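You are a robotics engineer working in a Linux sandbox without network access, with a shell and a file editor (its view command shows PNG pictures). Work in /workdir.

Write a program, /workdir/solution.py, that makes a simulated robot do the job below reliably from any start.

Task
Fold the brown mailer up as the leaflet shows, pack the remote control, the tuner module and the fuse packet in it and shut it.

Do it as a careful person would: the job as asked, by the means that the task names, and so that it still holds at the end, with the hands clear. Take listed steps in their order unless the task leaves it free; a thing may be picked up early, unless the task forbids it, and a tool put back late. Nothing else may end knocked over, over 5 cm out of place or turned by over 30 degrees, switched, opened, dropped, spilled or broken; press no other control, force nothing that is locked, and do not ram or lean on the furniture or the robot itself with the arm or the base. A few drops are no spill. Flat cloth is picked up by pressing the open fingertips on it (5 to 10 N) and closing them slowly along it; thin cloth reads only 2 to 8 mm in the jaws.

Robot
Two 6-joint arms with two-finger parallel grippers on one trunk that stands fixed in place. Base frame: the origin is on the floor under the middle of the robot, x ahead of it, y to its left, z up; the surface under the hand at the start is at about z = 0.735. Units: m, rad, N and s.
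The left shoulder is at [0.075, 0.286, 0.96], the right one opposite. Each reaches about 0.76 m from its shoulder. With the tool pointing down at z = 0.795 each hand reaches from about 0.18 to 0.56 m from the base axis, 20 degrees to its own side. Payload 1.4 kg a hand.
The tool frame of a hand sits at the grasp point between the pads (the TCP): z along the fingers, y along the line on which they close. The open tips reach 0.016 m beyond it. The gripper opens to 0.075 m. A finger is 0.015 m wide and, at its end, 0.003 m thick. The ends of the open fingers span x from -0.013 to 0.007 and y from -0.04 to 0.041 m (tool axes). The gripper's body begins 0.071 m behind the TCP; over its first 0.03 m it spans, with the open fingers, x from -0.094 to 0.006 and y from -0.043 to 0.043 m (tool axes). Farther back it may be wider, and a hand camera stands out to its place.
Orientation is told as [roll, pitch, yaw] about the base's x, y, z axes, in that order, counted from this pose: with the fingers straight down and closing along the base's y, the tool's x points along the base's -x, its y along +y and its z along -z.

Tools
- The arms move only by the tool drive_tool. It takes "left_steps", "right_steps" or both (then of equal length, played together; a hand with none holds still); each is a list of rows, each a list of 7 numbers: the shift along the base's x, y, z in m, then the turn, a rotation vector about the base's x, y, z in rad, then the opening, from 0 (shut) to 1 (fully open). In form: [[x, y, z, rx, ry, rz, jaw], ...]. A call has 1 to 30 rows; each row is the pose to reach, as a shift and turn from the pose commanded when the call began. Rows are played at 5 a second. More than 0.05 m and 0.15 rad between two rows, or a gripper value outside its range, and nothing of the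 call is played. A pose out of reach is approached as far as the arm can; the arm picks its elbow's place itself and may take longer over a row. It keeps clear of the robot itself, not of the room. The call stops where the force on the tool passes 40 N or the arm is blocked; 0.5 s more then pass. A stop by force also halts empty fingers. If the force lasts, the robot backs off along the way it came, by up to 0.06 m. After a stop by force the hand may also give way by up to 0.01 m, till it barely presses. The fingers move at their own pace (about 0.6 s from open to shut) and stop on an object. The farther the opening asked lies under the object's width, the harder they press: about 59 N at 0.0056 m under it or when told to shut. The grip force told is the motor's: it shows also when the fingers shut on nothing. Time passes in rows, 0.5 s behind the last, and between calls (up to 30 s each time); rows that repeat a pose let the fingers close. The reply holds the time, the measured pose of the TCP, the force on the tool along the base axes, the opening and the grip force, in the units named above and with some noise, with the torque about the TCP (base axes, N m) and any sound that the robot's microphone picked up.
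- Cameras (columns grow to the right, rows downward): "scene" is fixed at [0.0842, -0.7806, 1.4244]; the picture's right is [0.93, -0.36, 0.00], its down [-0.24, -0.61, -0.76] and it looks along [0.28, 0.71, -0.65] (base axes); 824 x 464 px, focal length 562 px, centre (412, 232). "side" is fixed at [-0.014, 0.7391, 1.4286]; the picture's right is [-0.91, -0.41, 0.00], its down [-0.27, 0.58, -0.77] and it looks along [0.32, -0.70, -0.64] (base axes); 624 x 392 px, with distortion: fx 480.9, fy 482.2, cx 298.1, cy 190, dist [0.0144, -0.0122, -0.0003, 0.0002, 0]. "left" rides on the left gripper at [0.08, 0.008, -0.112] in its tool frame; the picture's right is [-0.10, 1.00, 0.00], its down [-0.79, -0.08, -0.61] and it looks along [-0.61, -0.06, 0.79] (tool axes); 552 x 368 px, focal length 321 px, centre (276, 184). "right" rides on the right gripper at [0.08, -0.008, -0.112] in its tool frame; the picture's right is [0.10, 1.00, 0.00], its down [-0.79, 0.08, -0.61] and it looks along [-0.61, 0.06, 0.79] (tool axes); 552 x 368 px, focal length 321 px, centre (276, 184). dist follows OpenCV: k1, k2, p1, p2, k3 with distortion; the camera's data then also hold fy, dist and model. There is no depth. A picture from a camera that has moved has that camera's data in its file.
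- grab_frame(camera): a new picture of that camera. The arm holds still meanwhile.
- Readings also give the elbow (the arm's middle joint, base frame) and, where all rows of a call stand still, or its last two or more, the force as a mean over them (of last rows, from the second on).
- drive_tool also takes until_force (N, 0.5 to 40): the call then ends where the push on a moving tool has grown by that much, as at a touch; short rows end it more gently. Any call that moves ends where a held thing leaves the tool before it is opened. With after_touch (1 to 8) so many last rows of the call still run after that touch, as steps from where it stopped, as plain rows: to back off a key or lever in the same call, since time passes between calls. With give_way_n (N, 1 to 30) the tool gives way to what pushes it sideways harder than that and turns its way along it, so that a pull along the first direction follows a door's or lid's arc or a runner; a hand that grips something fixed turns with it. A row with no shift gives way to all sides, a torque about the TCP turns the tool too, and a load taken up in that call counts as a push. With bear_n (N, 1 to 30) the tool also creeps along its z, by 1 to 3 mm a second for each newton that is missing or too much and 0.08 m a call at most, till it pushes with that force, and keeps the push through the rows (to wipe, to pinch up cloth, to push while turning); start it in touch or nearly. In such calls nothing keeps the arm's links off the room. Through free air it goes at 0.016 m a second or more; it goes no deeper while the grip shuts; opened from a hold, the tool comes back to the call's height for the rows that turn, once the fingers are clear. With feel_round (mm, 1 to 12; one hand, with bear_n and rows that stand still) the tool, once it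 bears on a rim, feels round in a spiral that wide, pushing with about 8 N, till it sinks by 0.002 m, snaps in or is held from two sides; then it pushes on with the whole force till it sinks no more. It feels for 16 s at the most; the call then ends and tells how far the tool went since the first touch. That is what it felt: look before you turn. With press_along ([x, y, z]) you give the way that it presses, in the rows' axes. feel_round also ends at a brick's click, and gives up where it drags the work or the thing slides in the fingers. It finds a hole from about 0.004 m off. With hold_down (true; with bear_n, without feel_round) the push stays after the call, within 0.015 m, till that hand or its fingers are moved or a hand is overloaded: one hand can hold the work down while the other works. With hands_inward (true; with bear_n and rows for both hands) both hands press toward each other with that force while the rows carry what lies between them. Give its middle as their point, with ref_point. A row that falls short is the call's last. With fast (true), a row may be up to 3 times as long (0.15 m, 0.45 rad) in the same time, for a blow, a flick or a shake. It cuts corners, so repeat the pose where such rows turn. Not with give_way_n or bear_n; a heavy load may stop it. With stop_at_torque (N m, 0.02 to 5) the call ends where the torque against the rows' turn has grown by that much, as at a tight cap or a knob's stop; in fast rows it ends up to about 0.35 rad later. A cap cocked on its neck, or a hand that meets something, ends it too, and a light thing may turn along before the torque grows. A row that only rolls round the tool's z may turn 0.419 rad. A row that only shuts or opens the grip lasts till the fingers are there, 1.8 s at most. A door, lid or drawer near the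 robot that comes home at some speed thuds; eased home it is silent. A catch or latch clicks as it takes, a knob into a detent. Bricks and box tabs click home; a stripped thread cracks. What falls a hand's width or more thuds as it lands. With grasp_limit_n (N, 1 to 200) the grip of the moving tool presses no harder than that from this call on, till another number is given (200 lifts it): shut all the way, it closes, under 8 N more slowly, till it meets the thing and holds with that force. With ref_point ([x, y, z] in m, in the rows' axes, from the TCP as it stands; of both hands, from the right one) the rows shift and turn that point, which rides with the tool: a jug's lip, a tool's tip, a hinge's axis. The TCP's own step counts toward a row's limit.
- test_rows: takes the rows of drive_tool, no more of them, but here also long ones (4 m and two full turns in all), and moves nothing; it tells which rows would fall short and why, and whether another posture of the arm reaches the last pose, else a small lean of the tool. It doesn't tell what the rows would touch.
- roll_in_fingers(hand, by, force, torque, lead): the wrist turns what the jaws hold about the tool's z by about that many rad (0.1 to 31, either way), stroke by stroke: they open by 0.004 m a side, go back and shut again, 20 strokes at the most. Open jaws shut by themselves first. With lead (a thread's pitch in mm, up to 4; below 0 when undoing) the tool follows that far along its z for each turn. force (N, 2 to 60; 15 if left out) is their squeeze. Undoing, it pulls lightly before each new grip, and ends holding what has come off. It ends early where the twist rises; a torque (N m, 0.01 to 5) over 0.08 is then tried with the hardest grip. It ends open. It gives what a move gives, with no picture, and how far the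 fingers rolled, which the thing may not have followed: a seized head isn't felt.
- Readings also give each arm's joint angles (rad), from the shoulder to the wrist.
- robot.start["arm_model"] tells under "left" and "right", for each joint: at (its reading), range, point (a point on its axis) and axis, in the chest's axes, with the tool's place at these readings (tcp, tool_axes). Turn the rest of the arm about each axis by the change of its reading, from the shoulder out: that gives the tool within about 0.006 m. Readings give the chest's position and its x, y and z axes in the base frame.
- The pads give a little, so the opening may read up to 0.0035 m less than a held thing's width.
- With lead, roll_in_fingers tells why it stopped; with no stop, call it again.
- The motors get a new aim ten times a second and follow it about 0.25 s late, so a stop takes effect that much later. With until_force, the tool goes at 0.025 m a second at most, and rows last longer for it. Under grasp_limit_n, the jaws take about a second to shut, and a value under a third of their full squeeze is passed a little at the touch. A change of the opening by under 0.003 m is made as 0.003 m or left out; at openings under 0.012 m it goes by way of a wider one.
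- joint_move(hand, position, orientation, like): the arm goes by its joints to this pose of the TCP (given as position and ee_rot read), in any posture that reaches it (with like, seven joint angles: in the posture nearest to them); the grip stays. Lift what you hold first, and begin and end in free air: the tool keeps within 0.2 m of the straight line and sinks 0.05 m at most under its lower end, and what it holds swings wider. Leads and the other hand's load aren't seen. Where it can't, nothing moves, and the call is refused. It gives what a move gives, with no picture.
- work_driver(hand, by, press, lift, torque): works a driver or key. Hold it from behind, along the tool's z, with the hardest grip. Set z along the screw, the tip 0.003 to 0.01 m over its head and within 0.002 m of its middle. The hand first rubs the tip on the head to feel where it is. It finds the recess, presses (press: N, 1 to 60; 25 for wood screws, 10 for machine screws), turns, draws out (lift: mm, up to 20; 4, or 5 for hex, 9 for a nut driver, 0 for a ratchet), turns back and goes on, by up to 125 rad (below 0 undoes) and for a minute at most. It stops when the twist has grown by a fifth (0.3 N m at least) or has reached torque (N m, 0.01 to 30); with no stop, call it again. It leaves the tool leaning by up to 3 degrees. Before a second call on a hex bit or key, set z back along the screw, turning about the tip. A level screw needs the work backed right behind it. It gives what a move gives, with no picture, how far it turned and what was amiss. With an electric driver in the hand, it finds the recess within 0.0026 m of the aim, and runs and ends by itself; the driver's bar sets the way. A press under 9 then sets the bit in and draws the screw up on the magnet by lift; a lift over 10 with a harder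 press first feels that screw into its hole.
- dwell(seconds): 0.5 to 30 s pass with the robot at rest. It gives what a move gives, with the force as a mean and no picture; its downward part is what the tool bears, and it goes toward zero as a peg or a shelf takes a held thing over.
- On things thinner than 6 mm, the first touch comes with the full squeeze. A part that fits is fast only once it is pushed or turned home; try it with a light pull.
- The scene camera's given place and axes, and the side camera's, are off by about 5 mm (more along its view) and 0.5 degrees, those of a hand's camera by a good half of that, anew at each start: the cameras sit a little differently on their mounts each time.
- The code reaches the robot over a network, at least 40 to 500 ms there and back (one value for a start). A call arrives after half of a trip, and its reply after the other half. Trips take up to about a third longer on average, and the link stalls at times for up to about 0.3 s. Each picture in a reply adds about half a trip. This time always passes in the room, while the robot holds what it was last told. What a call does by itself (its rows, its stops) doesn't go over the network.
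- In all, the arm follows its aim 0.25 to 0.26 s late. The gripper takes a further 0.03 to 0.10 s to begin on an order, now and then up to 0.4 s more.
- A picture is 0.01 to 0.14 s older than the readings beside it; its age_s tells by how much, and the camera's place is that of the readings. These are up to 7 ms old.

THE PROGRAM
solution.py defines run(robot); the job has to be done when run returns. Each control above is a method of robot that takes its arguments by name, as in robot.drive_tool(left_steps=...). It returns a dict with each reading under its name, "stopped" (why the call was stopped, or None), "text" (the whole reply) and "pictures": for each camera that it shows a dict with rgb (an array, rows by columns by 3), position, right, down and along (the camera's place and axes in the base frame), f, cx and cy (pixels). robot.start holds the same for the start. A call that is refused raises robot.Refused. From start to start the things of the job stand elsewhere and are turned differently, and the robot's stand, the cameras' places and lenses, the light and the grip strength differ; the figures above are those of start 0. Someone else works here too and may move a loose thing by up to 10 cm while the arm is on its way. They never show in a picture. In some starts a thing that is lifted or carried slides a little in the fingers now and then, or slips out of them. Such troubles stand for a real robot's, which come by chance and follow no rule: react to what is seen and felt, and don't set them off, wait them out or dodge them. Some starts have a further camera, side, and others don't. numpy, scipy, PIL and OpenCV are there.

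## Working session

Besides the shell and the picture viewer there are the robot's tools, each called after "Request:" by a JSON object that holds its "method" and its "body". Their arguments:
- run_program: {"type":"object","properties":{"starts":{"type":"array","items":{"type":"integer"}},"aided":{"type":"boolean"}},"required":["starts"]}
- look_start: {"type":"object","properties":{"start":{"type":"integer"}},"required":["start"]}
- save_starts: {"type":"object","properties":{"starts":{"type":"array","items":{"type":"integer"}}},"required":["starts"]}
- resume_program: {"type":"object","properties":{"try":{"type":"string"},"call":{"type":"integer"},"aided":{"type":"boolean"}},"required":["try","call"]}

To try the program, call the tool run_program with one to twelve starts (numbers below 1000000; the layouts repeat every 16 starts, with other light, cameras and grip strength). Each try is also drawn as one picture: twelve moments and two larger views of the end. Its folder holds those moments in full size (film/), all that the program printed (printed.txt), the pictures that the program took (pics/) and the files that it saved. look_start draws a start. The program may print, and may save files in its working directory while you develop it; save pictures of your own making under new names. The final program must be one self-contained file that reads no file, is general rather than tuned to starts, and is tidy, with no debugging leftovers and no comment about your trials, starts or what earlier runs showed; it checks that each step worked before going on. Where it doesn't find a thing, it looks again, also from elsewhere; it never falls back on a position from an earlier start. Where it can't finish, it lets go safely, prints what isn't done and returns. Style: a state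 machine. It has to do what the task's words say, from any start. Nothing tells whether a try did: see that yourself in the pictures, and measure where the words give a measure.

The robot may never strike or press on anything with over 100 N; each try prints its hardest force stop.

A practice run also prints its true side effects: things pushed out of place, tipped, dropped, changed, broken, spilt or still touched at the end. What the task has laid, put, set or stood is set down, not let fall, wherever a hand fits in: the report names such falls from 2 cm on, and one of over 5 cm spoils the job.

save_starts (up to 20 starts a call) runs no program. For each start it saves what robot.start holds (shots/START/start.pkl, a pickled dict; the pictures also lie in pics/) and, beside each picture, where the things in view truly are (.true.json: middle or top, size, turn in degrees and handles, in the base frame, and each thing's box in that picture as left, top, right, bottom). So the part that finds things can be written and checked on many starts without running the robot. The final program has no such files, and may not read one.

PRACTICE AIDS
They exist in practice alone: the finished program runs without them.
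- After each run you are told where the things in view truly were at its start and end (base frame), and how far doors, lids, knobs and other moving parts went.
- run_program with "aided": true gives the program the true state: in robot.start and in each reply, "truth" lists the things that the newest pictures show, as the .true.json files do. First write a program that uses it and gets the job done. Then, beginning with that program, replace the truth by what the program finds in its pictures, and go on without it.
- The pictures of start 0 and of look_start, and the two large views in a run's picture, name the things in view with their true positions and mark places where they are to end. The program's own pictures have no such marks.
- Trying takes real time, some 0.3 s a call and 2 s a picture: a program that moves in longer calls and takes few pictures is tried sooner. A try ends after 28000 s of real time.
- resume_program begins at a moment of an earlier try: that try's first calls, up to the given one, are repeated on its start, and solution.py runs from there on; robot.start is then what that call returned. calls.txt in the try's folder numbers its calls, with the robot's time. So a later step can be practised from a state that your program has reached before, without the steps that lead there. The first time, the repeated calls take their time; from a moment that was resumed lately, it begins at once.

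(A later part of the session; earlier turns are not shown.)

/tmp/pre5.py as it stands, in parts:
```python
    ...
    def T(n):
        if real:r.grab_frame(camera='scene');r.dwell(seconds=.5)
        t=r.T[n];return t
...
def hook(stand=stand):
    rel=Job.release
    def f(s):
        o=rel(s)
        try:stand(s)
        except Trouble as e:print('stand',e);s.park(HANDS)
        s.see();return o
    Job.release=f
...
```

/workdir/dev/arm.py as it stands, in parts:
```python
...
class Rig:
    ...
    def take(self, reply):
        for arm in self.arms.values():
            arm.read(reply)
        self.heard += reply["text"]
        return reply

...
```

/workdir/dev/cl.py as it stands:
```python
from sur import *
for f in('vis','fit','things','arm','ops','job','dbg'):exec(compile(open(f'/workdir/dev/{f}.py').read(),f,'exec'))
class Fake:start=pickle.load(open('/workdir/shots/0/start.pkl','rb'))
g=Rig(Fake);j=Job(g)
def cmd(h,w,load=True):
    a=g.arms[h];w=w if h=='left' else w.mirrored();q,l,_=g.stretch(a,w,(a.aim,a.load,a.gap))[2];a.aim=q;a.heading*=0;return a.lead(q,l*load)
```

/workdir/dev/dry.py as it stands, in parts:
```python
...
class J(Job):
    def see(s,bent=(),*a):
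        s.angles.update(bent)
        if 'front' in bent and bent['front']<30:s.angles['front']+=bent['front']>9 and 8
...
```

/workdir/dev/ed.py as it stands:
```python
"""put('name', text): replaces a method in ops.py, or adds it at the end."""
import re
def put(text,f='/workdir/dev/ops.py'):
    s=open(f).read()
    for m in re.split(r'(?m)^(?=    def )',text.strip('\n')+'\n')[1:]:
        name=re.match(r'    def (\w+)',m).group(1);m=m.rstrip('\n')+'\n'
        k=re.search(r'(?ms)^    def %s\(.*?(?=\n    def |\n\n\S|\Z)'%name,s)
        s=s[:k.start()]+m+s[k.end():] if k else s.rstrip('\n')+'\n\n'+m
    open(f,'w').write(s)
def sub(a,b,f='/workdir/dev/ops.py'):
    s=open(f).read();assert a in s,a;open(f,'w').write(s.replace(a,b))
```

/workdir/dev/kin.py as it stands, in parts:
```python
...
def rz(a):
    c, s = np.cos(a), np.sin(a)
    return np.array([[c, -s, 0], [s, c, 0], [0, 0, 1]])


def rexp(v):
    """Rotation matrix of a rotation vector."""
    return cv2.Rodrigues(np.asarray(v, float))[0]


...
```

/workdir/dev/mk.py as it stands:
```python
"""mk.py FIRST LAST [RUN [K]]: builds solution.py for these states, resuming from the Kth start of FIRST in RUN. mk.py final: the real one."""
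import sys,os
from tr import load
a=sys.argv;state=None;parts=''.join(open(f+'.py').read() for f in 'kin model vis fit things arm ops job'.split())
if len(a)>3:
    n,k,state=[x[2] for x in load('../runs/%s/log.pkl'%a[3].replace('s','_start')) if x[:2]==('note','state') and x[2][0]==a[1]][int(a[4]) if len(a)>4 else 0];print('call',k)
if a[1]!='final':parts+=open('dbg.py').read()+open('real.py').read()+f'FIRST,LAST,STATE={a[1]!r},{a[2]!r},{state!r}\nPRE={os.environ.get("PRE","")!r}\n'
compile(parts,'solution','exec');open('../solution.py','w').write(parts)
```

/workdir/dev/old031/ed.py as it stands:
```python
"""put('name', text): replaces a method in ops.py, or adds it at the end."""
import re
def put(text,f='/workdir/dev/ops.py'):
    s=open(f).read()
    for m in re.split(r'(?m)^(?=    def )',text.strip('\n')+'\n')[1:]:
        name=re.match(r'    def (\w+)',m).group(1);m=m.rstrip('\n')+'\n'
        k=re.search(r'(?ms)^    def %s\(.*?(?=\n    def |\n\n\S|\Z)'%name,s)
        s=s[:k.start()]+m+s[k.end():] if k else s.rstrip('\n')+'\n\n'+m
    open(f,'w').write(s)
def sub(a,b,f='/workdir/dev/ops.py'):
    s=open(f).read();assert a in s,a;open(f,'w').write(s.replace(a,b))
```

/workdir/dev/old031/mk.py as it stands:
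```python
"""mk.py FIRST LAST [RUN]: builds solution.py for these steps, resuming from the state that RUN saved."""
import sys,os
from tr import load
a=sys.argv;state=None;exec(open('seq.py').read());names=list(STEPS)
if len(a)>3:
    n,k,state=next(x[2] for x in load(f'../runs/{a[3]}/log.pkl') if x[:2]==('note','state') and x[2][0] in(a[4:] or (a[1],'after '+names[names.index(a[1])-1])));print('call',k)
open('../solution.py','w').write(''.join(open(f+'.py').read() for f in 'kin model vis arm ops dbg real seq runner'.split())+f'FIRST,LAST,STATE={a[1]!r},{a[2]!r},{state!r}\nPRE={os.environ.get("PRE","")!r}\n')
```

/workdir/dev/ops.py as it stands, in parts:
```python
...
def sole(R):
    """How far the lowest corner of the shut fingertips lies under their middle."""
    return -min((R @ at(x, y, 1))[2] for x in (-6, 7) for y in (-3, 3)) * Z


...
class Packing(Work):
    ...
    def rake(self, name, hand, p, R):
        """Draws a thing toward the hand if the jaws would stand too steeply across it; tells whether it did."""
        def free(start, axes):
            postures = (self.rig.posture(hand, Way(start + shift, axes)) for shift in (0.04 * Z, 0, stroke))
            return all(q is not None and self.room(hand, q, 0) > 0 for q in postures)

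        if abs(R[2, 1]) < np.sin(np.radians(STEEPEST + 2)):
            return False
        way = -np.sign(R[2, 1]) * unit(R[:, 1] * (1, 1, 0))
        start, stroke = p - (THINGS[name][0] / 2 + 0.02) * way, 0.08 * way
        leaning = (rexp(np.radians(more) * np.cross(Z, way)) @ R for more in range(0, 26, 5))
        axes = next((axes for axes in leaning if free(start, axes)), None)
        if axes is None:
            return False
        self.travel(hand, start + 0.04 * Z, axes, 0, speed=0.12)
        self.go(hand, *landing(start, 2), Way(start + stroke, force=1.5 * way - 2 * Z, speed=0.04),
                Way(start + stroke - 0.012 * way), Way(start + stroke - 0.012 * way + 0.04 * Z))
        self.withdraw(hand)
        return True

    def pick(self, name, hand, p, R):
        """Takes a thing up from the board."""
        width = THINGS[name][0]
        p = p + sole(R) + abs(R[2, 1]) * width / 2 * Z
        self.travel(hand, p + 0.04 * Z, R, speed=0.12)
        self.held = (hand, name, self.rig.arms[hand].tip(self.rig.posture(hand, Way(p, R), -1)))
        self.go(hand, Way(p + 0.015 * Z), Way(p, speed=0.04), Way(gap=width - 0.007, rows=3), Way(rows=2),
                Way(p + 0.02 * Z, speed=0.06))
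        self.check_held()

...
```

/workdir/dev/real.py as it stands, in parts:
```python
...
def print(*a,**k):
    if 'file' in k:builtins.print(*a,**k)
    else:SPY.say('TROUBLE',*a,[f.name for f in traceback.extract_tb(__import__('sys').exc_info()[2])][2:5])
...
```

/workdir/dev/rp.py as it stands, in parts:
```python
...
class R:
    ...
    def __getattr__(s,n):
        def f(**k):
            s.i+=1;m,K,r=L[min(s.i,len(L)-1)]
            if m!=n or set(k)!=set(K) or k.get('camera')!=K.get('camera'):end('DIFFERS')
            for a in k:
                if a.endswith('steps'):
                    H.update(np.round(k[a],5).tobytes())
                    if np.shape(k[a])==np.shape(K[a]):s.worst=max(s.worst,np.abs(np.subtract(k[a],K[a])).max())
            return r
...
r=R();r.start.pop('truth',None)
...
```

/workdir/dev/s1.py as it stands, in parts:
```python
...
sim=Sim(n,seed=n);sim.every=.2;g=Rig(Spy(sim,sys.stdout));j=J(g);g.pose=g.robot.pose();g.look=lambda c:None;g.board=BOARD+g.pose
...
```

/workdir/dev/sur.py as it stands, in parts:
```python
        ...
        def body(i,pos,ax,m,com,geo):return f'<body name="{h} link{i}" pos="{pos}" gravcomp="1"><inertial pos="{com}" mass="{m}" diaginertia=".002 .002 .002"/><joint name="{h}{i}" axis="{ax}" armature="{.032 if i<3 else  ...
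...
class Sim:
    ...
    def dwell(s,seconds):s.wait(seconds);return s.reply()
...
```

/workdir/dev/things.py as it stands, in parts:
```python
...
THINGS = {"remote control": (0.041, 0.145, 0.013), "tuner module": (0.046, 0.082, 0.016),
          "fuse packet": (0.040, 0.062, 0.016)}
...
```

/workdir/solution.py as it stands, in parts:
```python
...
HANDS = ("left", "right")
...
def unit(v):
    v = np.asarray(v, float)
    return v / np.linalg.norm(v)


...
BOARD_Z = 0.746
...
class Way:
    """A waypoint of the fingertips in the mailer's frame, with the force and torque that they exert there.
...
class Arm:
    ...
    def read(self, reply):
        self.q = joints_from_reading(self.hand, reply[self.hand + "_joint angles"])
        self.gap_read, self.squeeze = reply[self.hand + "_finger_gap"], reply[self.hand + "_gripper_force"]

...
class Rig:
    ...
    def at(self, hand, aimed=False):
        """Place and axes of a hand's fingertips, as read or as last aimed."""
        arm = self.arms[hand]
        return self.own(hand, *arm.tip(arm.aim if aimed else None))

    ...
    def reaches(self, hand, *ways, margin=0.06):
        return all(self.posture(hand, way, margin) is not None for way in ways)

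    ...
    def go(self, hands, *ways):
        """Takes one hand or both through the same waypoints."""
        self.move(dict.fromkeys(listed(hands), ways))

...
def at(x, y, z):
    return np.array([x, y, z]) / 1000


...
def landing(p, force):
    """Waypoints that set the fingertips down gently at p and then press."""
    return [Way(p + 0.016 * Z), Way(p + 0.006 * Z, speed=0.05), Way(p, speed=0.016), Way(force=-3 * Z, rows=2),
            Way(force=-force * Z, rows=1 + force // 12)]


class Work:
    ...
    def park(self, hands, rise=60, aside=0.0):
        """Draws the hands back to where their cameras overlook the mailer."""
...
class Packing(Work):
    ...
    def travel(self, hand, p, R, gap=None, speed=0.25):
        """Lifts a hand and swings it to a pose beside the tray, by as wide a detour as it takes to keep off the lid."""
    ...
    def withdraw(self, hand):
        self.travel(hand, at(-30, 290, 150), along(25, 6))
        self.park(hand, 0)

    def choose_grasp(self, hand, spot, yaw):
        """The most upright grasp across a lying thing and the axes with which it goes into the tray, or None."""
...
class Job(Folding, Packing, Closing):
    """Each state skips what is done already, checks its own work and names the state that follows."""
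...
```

```bash
cd /workdir/dev && (python3 dp.py 25 11 > /tmp/dp1.txt & SH=.15 python3 dp.py 20 12 > /tmp/dp2.txt; wait); cat /tmp/dp1.txt /tmp/dp2.txt | cut -c1-330; cat many.sh; cat s2.py | cut -c1-260; cat /tmp/pre3.py; echo; cat /tmp/pre5.py; cat stand.py | cut -c1-220
```

```text
1200 picks
('T', 'the tray nor within reach') 1 15t(702,-347)
('carry_in', 'tray') 2 9t(626,-123)-0 12t(584,-158)-0
('look_closely', 'tray') 5 9t(658,-255)-1 9t(658,-255)-1 9t(633,-169)-1 9t(626,-123)-5 12t(456,-210)-6
('pick', 'tray') 7 6f(210,-384)-15 9t(626,-123)-6 9t(626,-123)-10 12t(584,-158)-1 12t(584,-158)-0 14t(558,-234)-0 14t(558,-234)-1
('rake', 'tray') 5 9t(582,-166)-2 9t(582,-166)-2 9t(552,-189)-5 9t(552,-189)-3 12t(487,-136)-2
('raked', '') 26 1t(635,-327) 1t(628,-318) 2t(673,-370) 5t(653,-353) 5t(692,-293) 5t(650,-405) 5t(681,-341) 5t(643,-246) 5t(635,-333) 5t(657,-239)
('steep', '') 1 15t(616,-354)20
960 picks
('T', 'reach travel') 1 9t(602,-104) 0.602 -0.135  0.846]
('T', 'the tray nor within reach') 15 0f(145,-415) 0f(125,-362) 0f(151,-402) 3f(144,-219) 6f(132,-344) 9t(532,-107) 9t(764,-246) 9t(766,-220) 10t(738,-289) 10t(760,-423)
('carry_in', 'body') 4 0f(159,-419) 6f(156,-374) 6f(148,-391) 13f(189,-398)
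('carry_in', 'tray') 10 0f(159,-419)-6 4t(446,-147)-12 4t(486,-90)-14 4t(464,-101)-9 6f(156,-374)-10 6t(437,-146)-5 6f(148,-391)-8 6f(159,-272)-3 12t(487,-153)-1 12t(465,-89)-3
('look_closely', 'tray') 5 3t(633,-155)-3 4t(464,-101)-12 9t(625,-334)-1 9t(602,-104)-6 12t(487,-153)-4
('pick', 'body') 7 0f(159,-419) 0f(159,-419) 6f(156,-374) 6f(148,-391) 6f(148,-391) 13f(189,-398) 13f(201,-338)
('pick', 'tray') 23 0f(159,-419)-8 0f(159,-419)-11 3f(220,-395)-14 3t(633,-155)-2 4t(446,-147)-9 4t(446,-147)-13 4t(413,-169)-2 4t(486,-90)-14 4t(486,-90)-15 4t(464,-101)-10
('rake', 'tray') 4 9t(555,-136)-2 9t(555,-136)-1 9t(719,-140)-14 9t(719,-158)-8
('raked', '') 26 1t(652,-389) 1t(686,-350) 5t(632,-172) 5t(635,-236) 5t(678,-320) 5t(658,-452) 8t(631,-388) 8t(655,-313) 8t(648,-318) 8t(669,-248)
('steep', '') 6 0f(159,-419)25 4t(486,-90)-20 4t(464,-101)15 6f(159,-272)15 8t(653,-267)20 12t(465,-89)-25
# many.sh "layouts" first last lines
for n in $1; do echo $n; done | xargs -P2 -I{} sh -c "OMP_NUM_THREADS=1 FR=/tmp/f{}.pkl python3 s1.py {} $2 $3 > /tmp/o{} 2>&1"
for n in $1; do echo "-- $n"; sed -E 's/ l\([^)]*\)F\([^)]*\) r\([^)]*\)F\([^)]*\)//; s/TOUCH //; s/["{}'"'"']//g' /tmp/o$n | tail -n ${4:-99} | cut -c1-150; done
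from st import *
exec(open(sys.argv[1]).read())
sim,g,j=setup(int(sys.argv[2]));j.offset=0
try: body(g.robot,g,j,int(sys.argv[3]))
finally: pickle.dump(sim.frames,open('/tmp/frames.pkl','wb'))
for nm,(w,*_) in ITEMS.items():
    ad=sim.m.jnt_qposadr[sim.m.body(nm).jntadr[0]];qq=sim.d.qpos[ad+3:ad+7].copy();o=np.zeros(4);mujoco.mju_mulQuat(o,qq,np.array([.7071,0,.7071,0]));sim.d.qpos[ad+3:ad+7]=o;sim.d.qpos[ad+2]=.746+w/2
g.take(g.robot.dwell(seconds=.5));print([(round(g.robot.T[k]['tilt']),mm(g.robot.T[k]['centre'])) for k in ITEMS])
import atexit;atexit.register(lambda:print([(np.round(g.robot.T[k]['tilt']),mm(g.robot.T[k]['centre'])) for k in ITEMS]))

C={0: [0.317, -0.02], 1: [0.409, -0.105], 2: [0.41, -0.087], 3: [0.362, 0.1], 4: [0.317, -0.02], 5: [0.417, -0.02], 6: [0.31, -0.045], 7: [0.412, -0.028], 8: [0.36, 0.005], 9: [0.417, -0.02], 10: [0.461, -0.034], 11: [0.361, -0.005], 12: [0.367, -0.02], 13: [0.361, -0.002], 14: [0.367, -0.07], 15: [0.412, 0.04]}
lay=min(C,key=lambda n,C=C,r=r:np.linalg.norm(C[n]-r.pose()[:2]));r.say('layout',lay)
def stand(s):
    g=s.rig;r=g.robot;real=hasattr(r._r,'grab_frame') and 'Sim' not in str(type(r._r))
    def T(n):
        if real:r.grab_frame(camera='scene');r.dwell(seconds=.5)
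        t=r.T[n];return t
    def show(tag,n):t=T(n);r.say(tag,n[:4],mm(t['centre']),'yaw %.0f tilt %s'%(t['yaw'],t.get('tilt')))
    def looks():
        for p,gap in LOOKOUTS[:4]:
            if p is not None:s.go(HANDS,Way(p,along(-12,14),gap,speed=.25,swing=True))
            if real:V=g.views(HANDS);[s.locate(V,n,g.board.mean(0),(.245,.56)) for n in THINGS]
        s.park(HANDS,0)
    yaws={}
    for n,(w,L,_) in THINGS.items():
        t=r.T[n];spot=np.array([*t['centre'][:2],BOARD_Z+.002]);yaw=np.radians(t['yaw']+90);spot[:2]+=getattr(g,'offset',np.zeros(3))[:2]
        h='left' if spot[1]>g.pose[1] else 'right';G=s.choose_grasp(h,spot,yaw)
        if not G:r.say('no grasp',n);continue
        p,R,_=G;ax=unit(np.cross(R[:,1],Z));c=p+.006*Z;p=p+sole(R)+abs(R[2,1])*w/2*Z
        best=None
        for e in(1,-1):
          for sg in(1,-1):
            for az in range(0,360,15):
              for c2 in([.02,.34],[.08,.34],[-.02,.34]) if n[0]!='t' else ([.2,.27],[.16,.27]):
                Q=rz(np.radians(az))@rexp(ax*sg*np.radians(81));R2=Q@R;p1=p+e*ax*(L/2-.008);p2=np.array([*c2,w/2+.011])+Q@(p1-c)
                qs=[g.posture(h,Way(p2+d,R2),.1) for d in(0,.06*Z,-.04*R2[:,2])]
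                if all(q is not None for q in qs):
                    B,rad=g.arms[h].balls(qs[2],.05);m=min(np.minimum(qs[0]-Q_LOW,Q_HIGH-qs[0]).min(),.4)-.15*np.abs(qs[0]-g.posture(h,Way(p,R),-1)).max()
                    if (B[B[:,2]-rad<.87,0]-rad[B[:,2]-rad<.87]).min()>.2 and min(s.room(h,q) for q in qs)>.03 and g.reaches(h,Way(p1,R),Way(p1+.07*Z,R)) and(best is None or m>best[0]):best=(m,p1,p2,R2,Q@ax*e)
        if not best:r.say('no flip',n);continue
        _,p1,p2,R2,a2=best;yaws[n]=(h,np.arctan2(a2[1]*SIDE[h],a2[0]))
        s.go(h,Way(at(-30,290,150),speed=.25));s.travel(h,p1+.04*Z,R,.075)
        s.go(h,Way(p1,speed=.05),Way(gap=w-.007,rows=3),Way(rows=2),Way(p1+.07*Z),Way(p2+.06*Z,R2,swing=True),Way(p2,speed=.06),Way(gap=w+.006,rows=3),Way(rows=2),Way(p2+.016*a2-.006*R2[:,2],speed=.03),Way(p2+.016*a2-.04*R2[:,2]),Way(p2+.07*Z-.04*R2[:,2],swing=True))
        s.withdraw(h);show('set',n)

def hook(stand=stand):
    rel=Job.release
    def f(s):
        o=rel(s)
        try:stand(s)
        except Trouble as e:print('stand',e);s.park(HANDS)
        s.see();return o
    Job.release=f
if lay in(0,1):hook()
def inject(Folding=Folding):
    lock=Folding.lock_side;done=set()
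    def bad(s,hand):
        if hand in done:return lock(s,hand)
        done.add(hand);p=s.astride
        s.go(hand,p(15,14,4),p(15,34,2),p(29,34),p(29,25),p(29,34),p(3,34),p(3,14))
        s.rig.arms[hand].restart(s.rig.arms[hand].q) if False else None
        raise Trouble('injected')
    Folding.lock_side=bad
if lay in(3,10):inject()
def stand(s):
    g=s.rig;r=g.robot;real=hasattr(r._r,'grab_frame') and 'Sim' not in str(type(r._r))
    def T(n):
        if real:r.grab_frame(camera='scene');r.dwell(seconds=.5)
        t=r.T[n];return t
    def show(tag,n):t=T(n);r.say(tag,n[:4],mm(t['centre']),'yaw %.0f tilt %s'%(t['yaw'],t.get('tilt')))
    def looks():
        for p,gap in LOOKOUTS[:4]:
            if p is not None:s.go(HANDS,Way(p,along(-12,14),gap,speed=.25,swing=True))
            if real:V=g.views(HANDS);[s.locate(V,n,g.board.mean(0),(.245,.56)) for n in THINGS]
        s.park(HANDS,0)
    yaws={}
    for n,(w,L,_) in THINGS.items():
        t=r.T[n];spot=np.array([*t['centre'][:2],BOARD_Z+.002]);yaw=np.radians(t['yaw']+90);spot[:2]+=getattr(g,'offset',np.zeros(3))[:2]
        h='left' if spot[1]>g.pose[1] else 'right';G=s.choose_grasp(h,spot,yaw)
        if not G:r.say('no grasp',n);continue
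        p,R,_=G;ax=unit(np.cross(R[:,1],Z));c=p+.006*Z;p=p+sole(R)+abs(R[2,1])*w/2*Z
        best=None
        for e in(1,-1):
          for sg in(1,-1):
            for az in range(0,360,15):
              for c2 in([.02,.34],[.08,.34],[-.02,.34]) if n[0]!='t' else ([.2,.27],[.16,.27]):
                Q=rz(np.radians(az))@rexp(ax*sg*np.radians(81));R2=Q@R;p1=p+e*ax*(L/2-.008);p2=np.array([*c2,w/2+.011])+Q@(p1-c)
                qs=[g.posture(h,Way(p2+d,R2),.1) for d in(0,.06*Z,-.04*R2[:,2])]
                if all(q is not None for q in qs):
                    B,rad=g.arms[h].balls(qs[2],.05);m=min(np.minimum(qs[0]-Q_LOW,Q_HIGH-qs[0]).min(),.4)-.15*np.abs(qs[0]-g.posture(h,Way(p,R),-1)).max()
                    if (B[B[:,2]-rad<.87,0]-rad[B[:,2]-rad<.87]).min()>.2 and min(s.room(h,q) for q in qs)>.03 and g.reaches(h,Way(p1,R),Way(p1+.07*Z,R)) and(best is None or m>best[0]):best=(m,p1,p2,R2,Q@ax*e)
        if not best:r.say('no flip',n);continue
        _,p1,p2,R2,a2=best;yaws[n]=(h,np.arctan2(a2[1]*SIDE[h],a2[0]))
        s.go(h,Way(at(-30,290,150),speed=.25));s.travel(h,p1+.04*Z,R,.075)
        s.go(h,Way(p1,speed=.05),Way(gap=w-.007,rows=3),Way(rows=2),Way(p1+.07*Z),Way(p2+.06*Z,R2,swing=True),Way(p2,speed=.06),Way(gap=w+.006,rows=3),Way(rows=2),Way(p2+.016*a2-.006*R2[:,2],speed=.03),Way(p2+.016*a2-.04
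        s.withdraw(h);show('set',n)
```

```bash
cd /workdir/dev && python3 - <<'E'
from ed import *
sub('''        leaning = (rexp(np.radians(more) * np.cross(Z, way)) @ R for more in range(0, 26, 5))
''','''        leaning = (rexp(np.radians(more) * np.cross(Z, way)) @ R @ rz(twist)
                   for more, twist in product(range(0, 21, 5), (0, 0.4, -0.4)))
''')
sub('''        width = THINGS[name][0]
        p = p + sole(R) + abs(R[2, 1]) * width / 2 * Z
''','''        width, p = THINGS[name][0], p + sole(R)
''')
E
cat > /tmp/pre6.py <<'E'
ad=sim.m.jnt_qposadr[sim.m.body('tuner module').jntadr[0]];sim.d.qpos[ad]+=.07
g.take(g.robot.dwell(seconds=.5));print([(round(g.robot.T[k]['tilt']),mm(g.robot.T[k]['centre'])) for k in ITEMS])
import atexit;atexit.register(lambda:print([(np.round(g.robot.T[k]['tilt']),mm(g.robot.T[k]['centre'])) for k in ITEMS]))
E
time PRE="$(cat /tmp/pre6.py)" sh many.sh "8 1" release pack 30; python3 dp.py 25 11 | cut -c1-250
```

```text
-- 8
[(0, (419,387,754)), (0, (645,-282,754)), (0, (358,-346,754))]
314 release (405,-1,-0) 2 
327 carry_in (405,-1,-0) 2 
340 lay (405,-1,-0) 2 
375 carry_in (405,-1,-0) 2 
387 lay (405,-1,-0) 2 
406 carry_in (405,-1,-0) 2 
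417 lay (405,-1,-0) 2 
[(np.float64(0.0), (410,2,757)), (np.float64(0.0), (410,-1,773)), (np.float64(0.0), (410,-2,789))]
-- 1
[(0, (395,272,754)), (0, (644,-333,754)), (0, (409,-456,754))]
336 release (404,-61,-0) 0 
349 centre (398,-20,-0) 0 
362 carry_in (398,-20,-0) 0 
374 lay (398,-20,-0) 0 
390 carry_in (398,-20,-0) 0 
401 lay (398,-20,-0) 0 
417 carry_in (398,-20,-0) 0 
428 lay (398,-20,-0) 0 
[(np.float64(0.0), (405,-18,757)), (np.float64(0.0), (403,-25,773)), (np.float64(0.0), (403,-20,789))]
1200 picks
('T', 'the tray nor within reach') 1 15t(702,-347)
('carry_in', 'tray') 2 9t(626,-123)-1 12t(584,-158)-0
('look_closely', 'tray') 5 9t(658,-255)-1 9t(658,-255)-1 9t(633,-169)-1 9t(626,-123)-5 12t(456,-210)-6
('pick', 'tray') 6 6f(210,-384)-15 9t(626,-123)-6 9t(626,-123)-10 12t(584,-158)-0 14t(558,-234)-0 14t(558,-234)-1
('rake', 'tray') 2 12t(487,-136)-2 12t(487,-136)-9
('raked', '') 26 1t(635,-327) 1t(628,-318) 2t(673,-370) 5t(653,-353) 5t(692,-293) 5t(650,-405) 5t(681,-341) 5t(643,-246) 5t(635,-333) 5t(657,-239)
('steep', '') 1 15t(616,-354)20
real	0m6.953s
user	0m13.025s
sys	0m0.114s
```

```bash
cd /workdir/dev && cat > far.py <<'E'
def far(s):
    g=s.rig;r=g.robot;t=r.T['tuner module'];h='right';spot=np.array([*t['centre'][:2],BOARD_Z+.002]);yaw=np.radians(t['yaw']+90);spot[:2]+=getattr(g,'offset',np.zeros(3))[:2]
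    p,R,_=s.choose_grasp(h,spot,yaw);way=unit(R[:,1]*(1,1,0));way=way*np.sign(way[0]);a=p-.04*way;d=.02+(.652-spot[0])/way[0]
    A=next(A for m in range(15,40,5) for tw in(0,.3,-.3) for A in [rexp(np.radians(m)*np.cross(Z,-way))@R@rz(tw)] if g.reaches(h,Way(a+.04*Z,A),Way(a+d*way+.04*Z,A)))
    s.go(h,Way(at(-30,290,150),speed=.25));s.travel(h,a+.04*Z,A,0);s.go(h,*landing(a,2),Way(a+d*way,force=1.5*way-2*Z,speed=.04),Way(a+(d-.02)*way),Way(a+(d-.02)*way+.04*Z));s.withdraw(h)
def hook2(far=far):
    rel=Job.release
    def f(s):
        o=rel(s)
        try:far(s)
        except Exception as e:print('far',repr(e));s.park(HANDS)
        s.see();return o
    Job.release=f
E
python3 - <<'E'
s=open('/tmp/pre5.py').read()
s=s[:s.index('if lay in(0,1)')]+'if lay in(0,4,12):hook()\n'+open('/workdir/dev/far.py').read()+'if lay in(1,5,8,15):hook2()\n'
open('/workdir/dev/pre7.py','w').write(s)
E
(cat far.py; echo "hook2()"; tail -1 /tmp/pre6.py; echo "_rk=Job.rake"; echo "Job.rake=lambda s,*a,_rk=_rk:(print(mm(g.robot.T[a[0]]['centre'])),x:=_rk(s,*a),print(x,mm(g.robot.T[a[0]]['centre'])))[1]") > /tmp/pre8.py; PRE="$(cat /tmp/pre8.py)" sh many.sh "8 1" release pack 30 | grep -v "lay\|carry"; python3 dry.py 2 5 | grep -v "limit\|'arms'\|'body'"; python3 mk.py final; awk 'length>120' ../solution.py; cp ../solution.py /tmp/new.py; python3 rp.py /tmp/new.py 046s332
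```

```text
-- 8
313 release (405,-1,-0) 2 
(419,387,754)
False (419,387,754)
(575,-282,754)
False (575,-282,754)
(358,-346,754)
False (358,-346,754)
[(np.float64(0.0), (410,2,757)), (np.float64(0.0), (410,-4,773)), (np.float64(0.0), (411,-2,789))]
-- 1
335 release (404,-61,-0) -0 
348 centre (398,-20,-0) 0 
(395,272,754)
False (395,272,754)
(574,-333,754)
False (574,-333,754)
(409,-456,754)
False (409,-456,754)
[(np.float64(0.0), (405,-18,757)), (np.float64(0.0), (403,-22,773)), (np.float64(0.0), (403,-20,789))]
046s332 whole 329 of 329 worst 0.0627 fd4c73
```

```bash
cd /workdir/dev && cat s1.py | cut -c1-250 | tail -14; sed -i 's/s.worst=max(s.worst,np.abs(np.subtract(k\[a\],K\[a\])).max())/w=np.abs(np.subtract(k[a],K[a])).max();s.worst=max(s.worst,w);w>.002 and print(s.i,r["t"],a,round(w,3))/' rp.py; python3 rp.py /tmp/new.py 046s332 | head -12
```

```text
    for k in MF:getattr(sim.m,k)[:]=M[k]
    for k in DF:getattr(sim.d,k)[:]=D[k]
    g.take(g.robot.dwell(seconds=.1));g.robot.angles()
def wrap(name,f):
    def state(s):
        if not os.environ.get('PRE'):pickle.dump(({k:getattr(sim.m,k).copy() for k in MF},{k:getattr(sim.d,k).copy() for k in DF},sim.d.time,{k:getattr(sim,k) for k in SF},g.arms,g.pose,{k:v for k,v in j.__dict__.items() if k not in('rig','go')}),ope
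        if names.index(name)>b:sys.exit()
        try:return f(s)
        except Trouble as e:print('TROUBLE',[f'{f.name}:{f.lineno}' for f in traceback.extract_tb(e.__traceback__) if f.filename=='ops']);raise
    return state
for k in names:setattr(J,k,wrap(k,getattr(J,k)))
exec(os.environ.get('PRE',''))
try:print('END',j.work(names[a]))
finally: pickle.dump(sim.frames,open(os.environ.get('FR','/tmp/frames.pkl'),'wb'))
42 63.0 right_steps 0.041
76 144.2 left_steps 0.063
046s332 whole 329 of 329 worst 0.0627 fd4c73
```

```bash
cd /workdir/dev && sed -i 's/Job\./J./g' /tmp/pre8.py; PRE="$(cat /tmp/pre8.py)" sh many.sh "8 1" release pack 30 | grep -v "lay\|carry"; PRE="$(cat pre7.py)" python3 mk.py measure shut; python3 -c "
for n in (340,341,344,348,351,352,353,356,357,360,343,350):print(n,n%16,end='; ')"
```

```text
-- 8
313 release (405,-1,-0) 2 
329 f (405,-1,-0) 2 
(419,387,754)
False (419,387,754)
(616,-280,754)
False (616,-280,754)
(358,-346,754)
False (358,-346,754)
[(np.float64(0.0), (410,2,757)), (np.float64(0.0), (410,-4,773)), (np.float64(0.0), (411,-2,789))]
-- 1
335 release (404,-61,-0) -0 
348 centre (398,-20,-0) 0 
378 f (398,-20,-0) 0 
(395,272,754)
False (395,272,754)
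(629,-354,754)
False (629,-354,754)
(409,-456,754)
False (409,-456,754)
[(np.float64(0.0), (405,-18,757)), (np.float64(0.0), (403,-27,773)), (np.float64(0.0), (403,-20,789))]
340 4; 341 5; 344 8; 348 12; 351 15; 352 0; 353 1; 356 4; 357 5; 360 8; 343 7; 350 14; 
```

```bash
cd /workdir/dev && for f in far.py pre7.py /tmp/pre8.py; do sed -i 's/\*landing(a,2),Way(a+d\*way,force=1.5\*way-2\*Z,speed=.04)/Way(a+.006*Z,speed=.04),Way(a+d*way+.006*Z,speed=.04)/' $f; grep -c "a+.006" $f; done; PRE="$(cat /tmp/pre8.py)" sh many.sh "8 1" release pack 30 | grep -v "lay\|carry"; PRE="$(cat pre7.py)" python3 mk.py measure shut
```

```text
1
1
1
-- 8
313 release (405,-1,-0) 2 
328 f (405,-1,-0) 2 
(419,387,754)
False (419,387,754)
(651,-283,754)
True (589,-283,754)
(358,-346,754)
False (358,-346,754)
[(np.float64(0.0), (410,2,757)), (np.float64(0.0), (410,-7,773)), (np.float64(0.0), (410,-2,789))]
-- 1
335 release (404,-61,-0) -0 
348 centre (398,-20,-0) 0 
378 f (398,-20,-0) 0 
(395,272,754)
False (395,272,754)
(652,-362,754)
True (597,-338,754)
(409,-456,754)
False (409,-456,754)
[(np.float64(0.0), (405,-18,757)), (np.float64(0.0), (403,-21,773)), (np.float64(0.0), (403,-20,789))]
```

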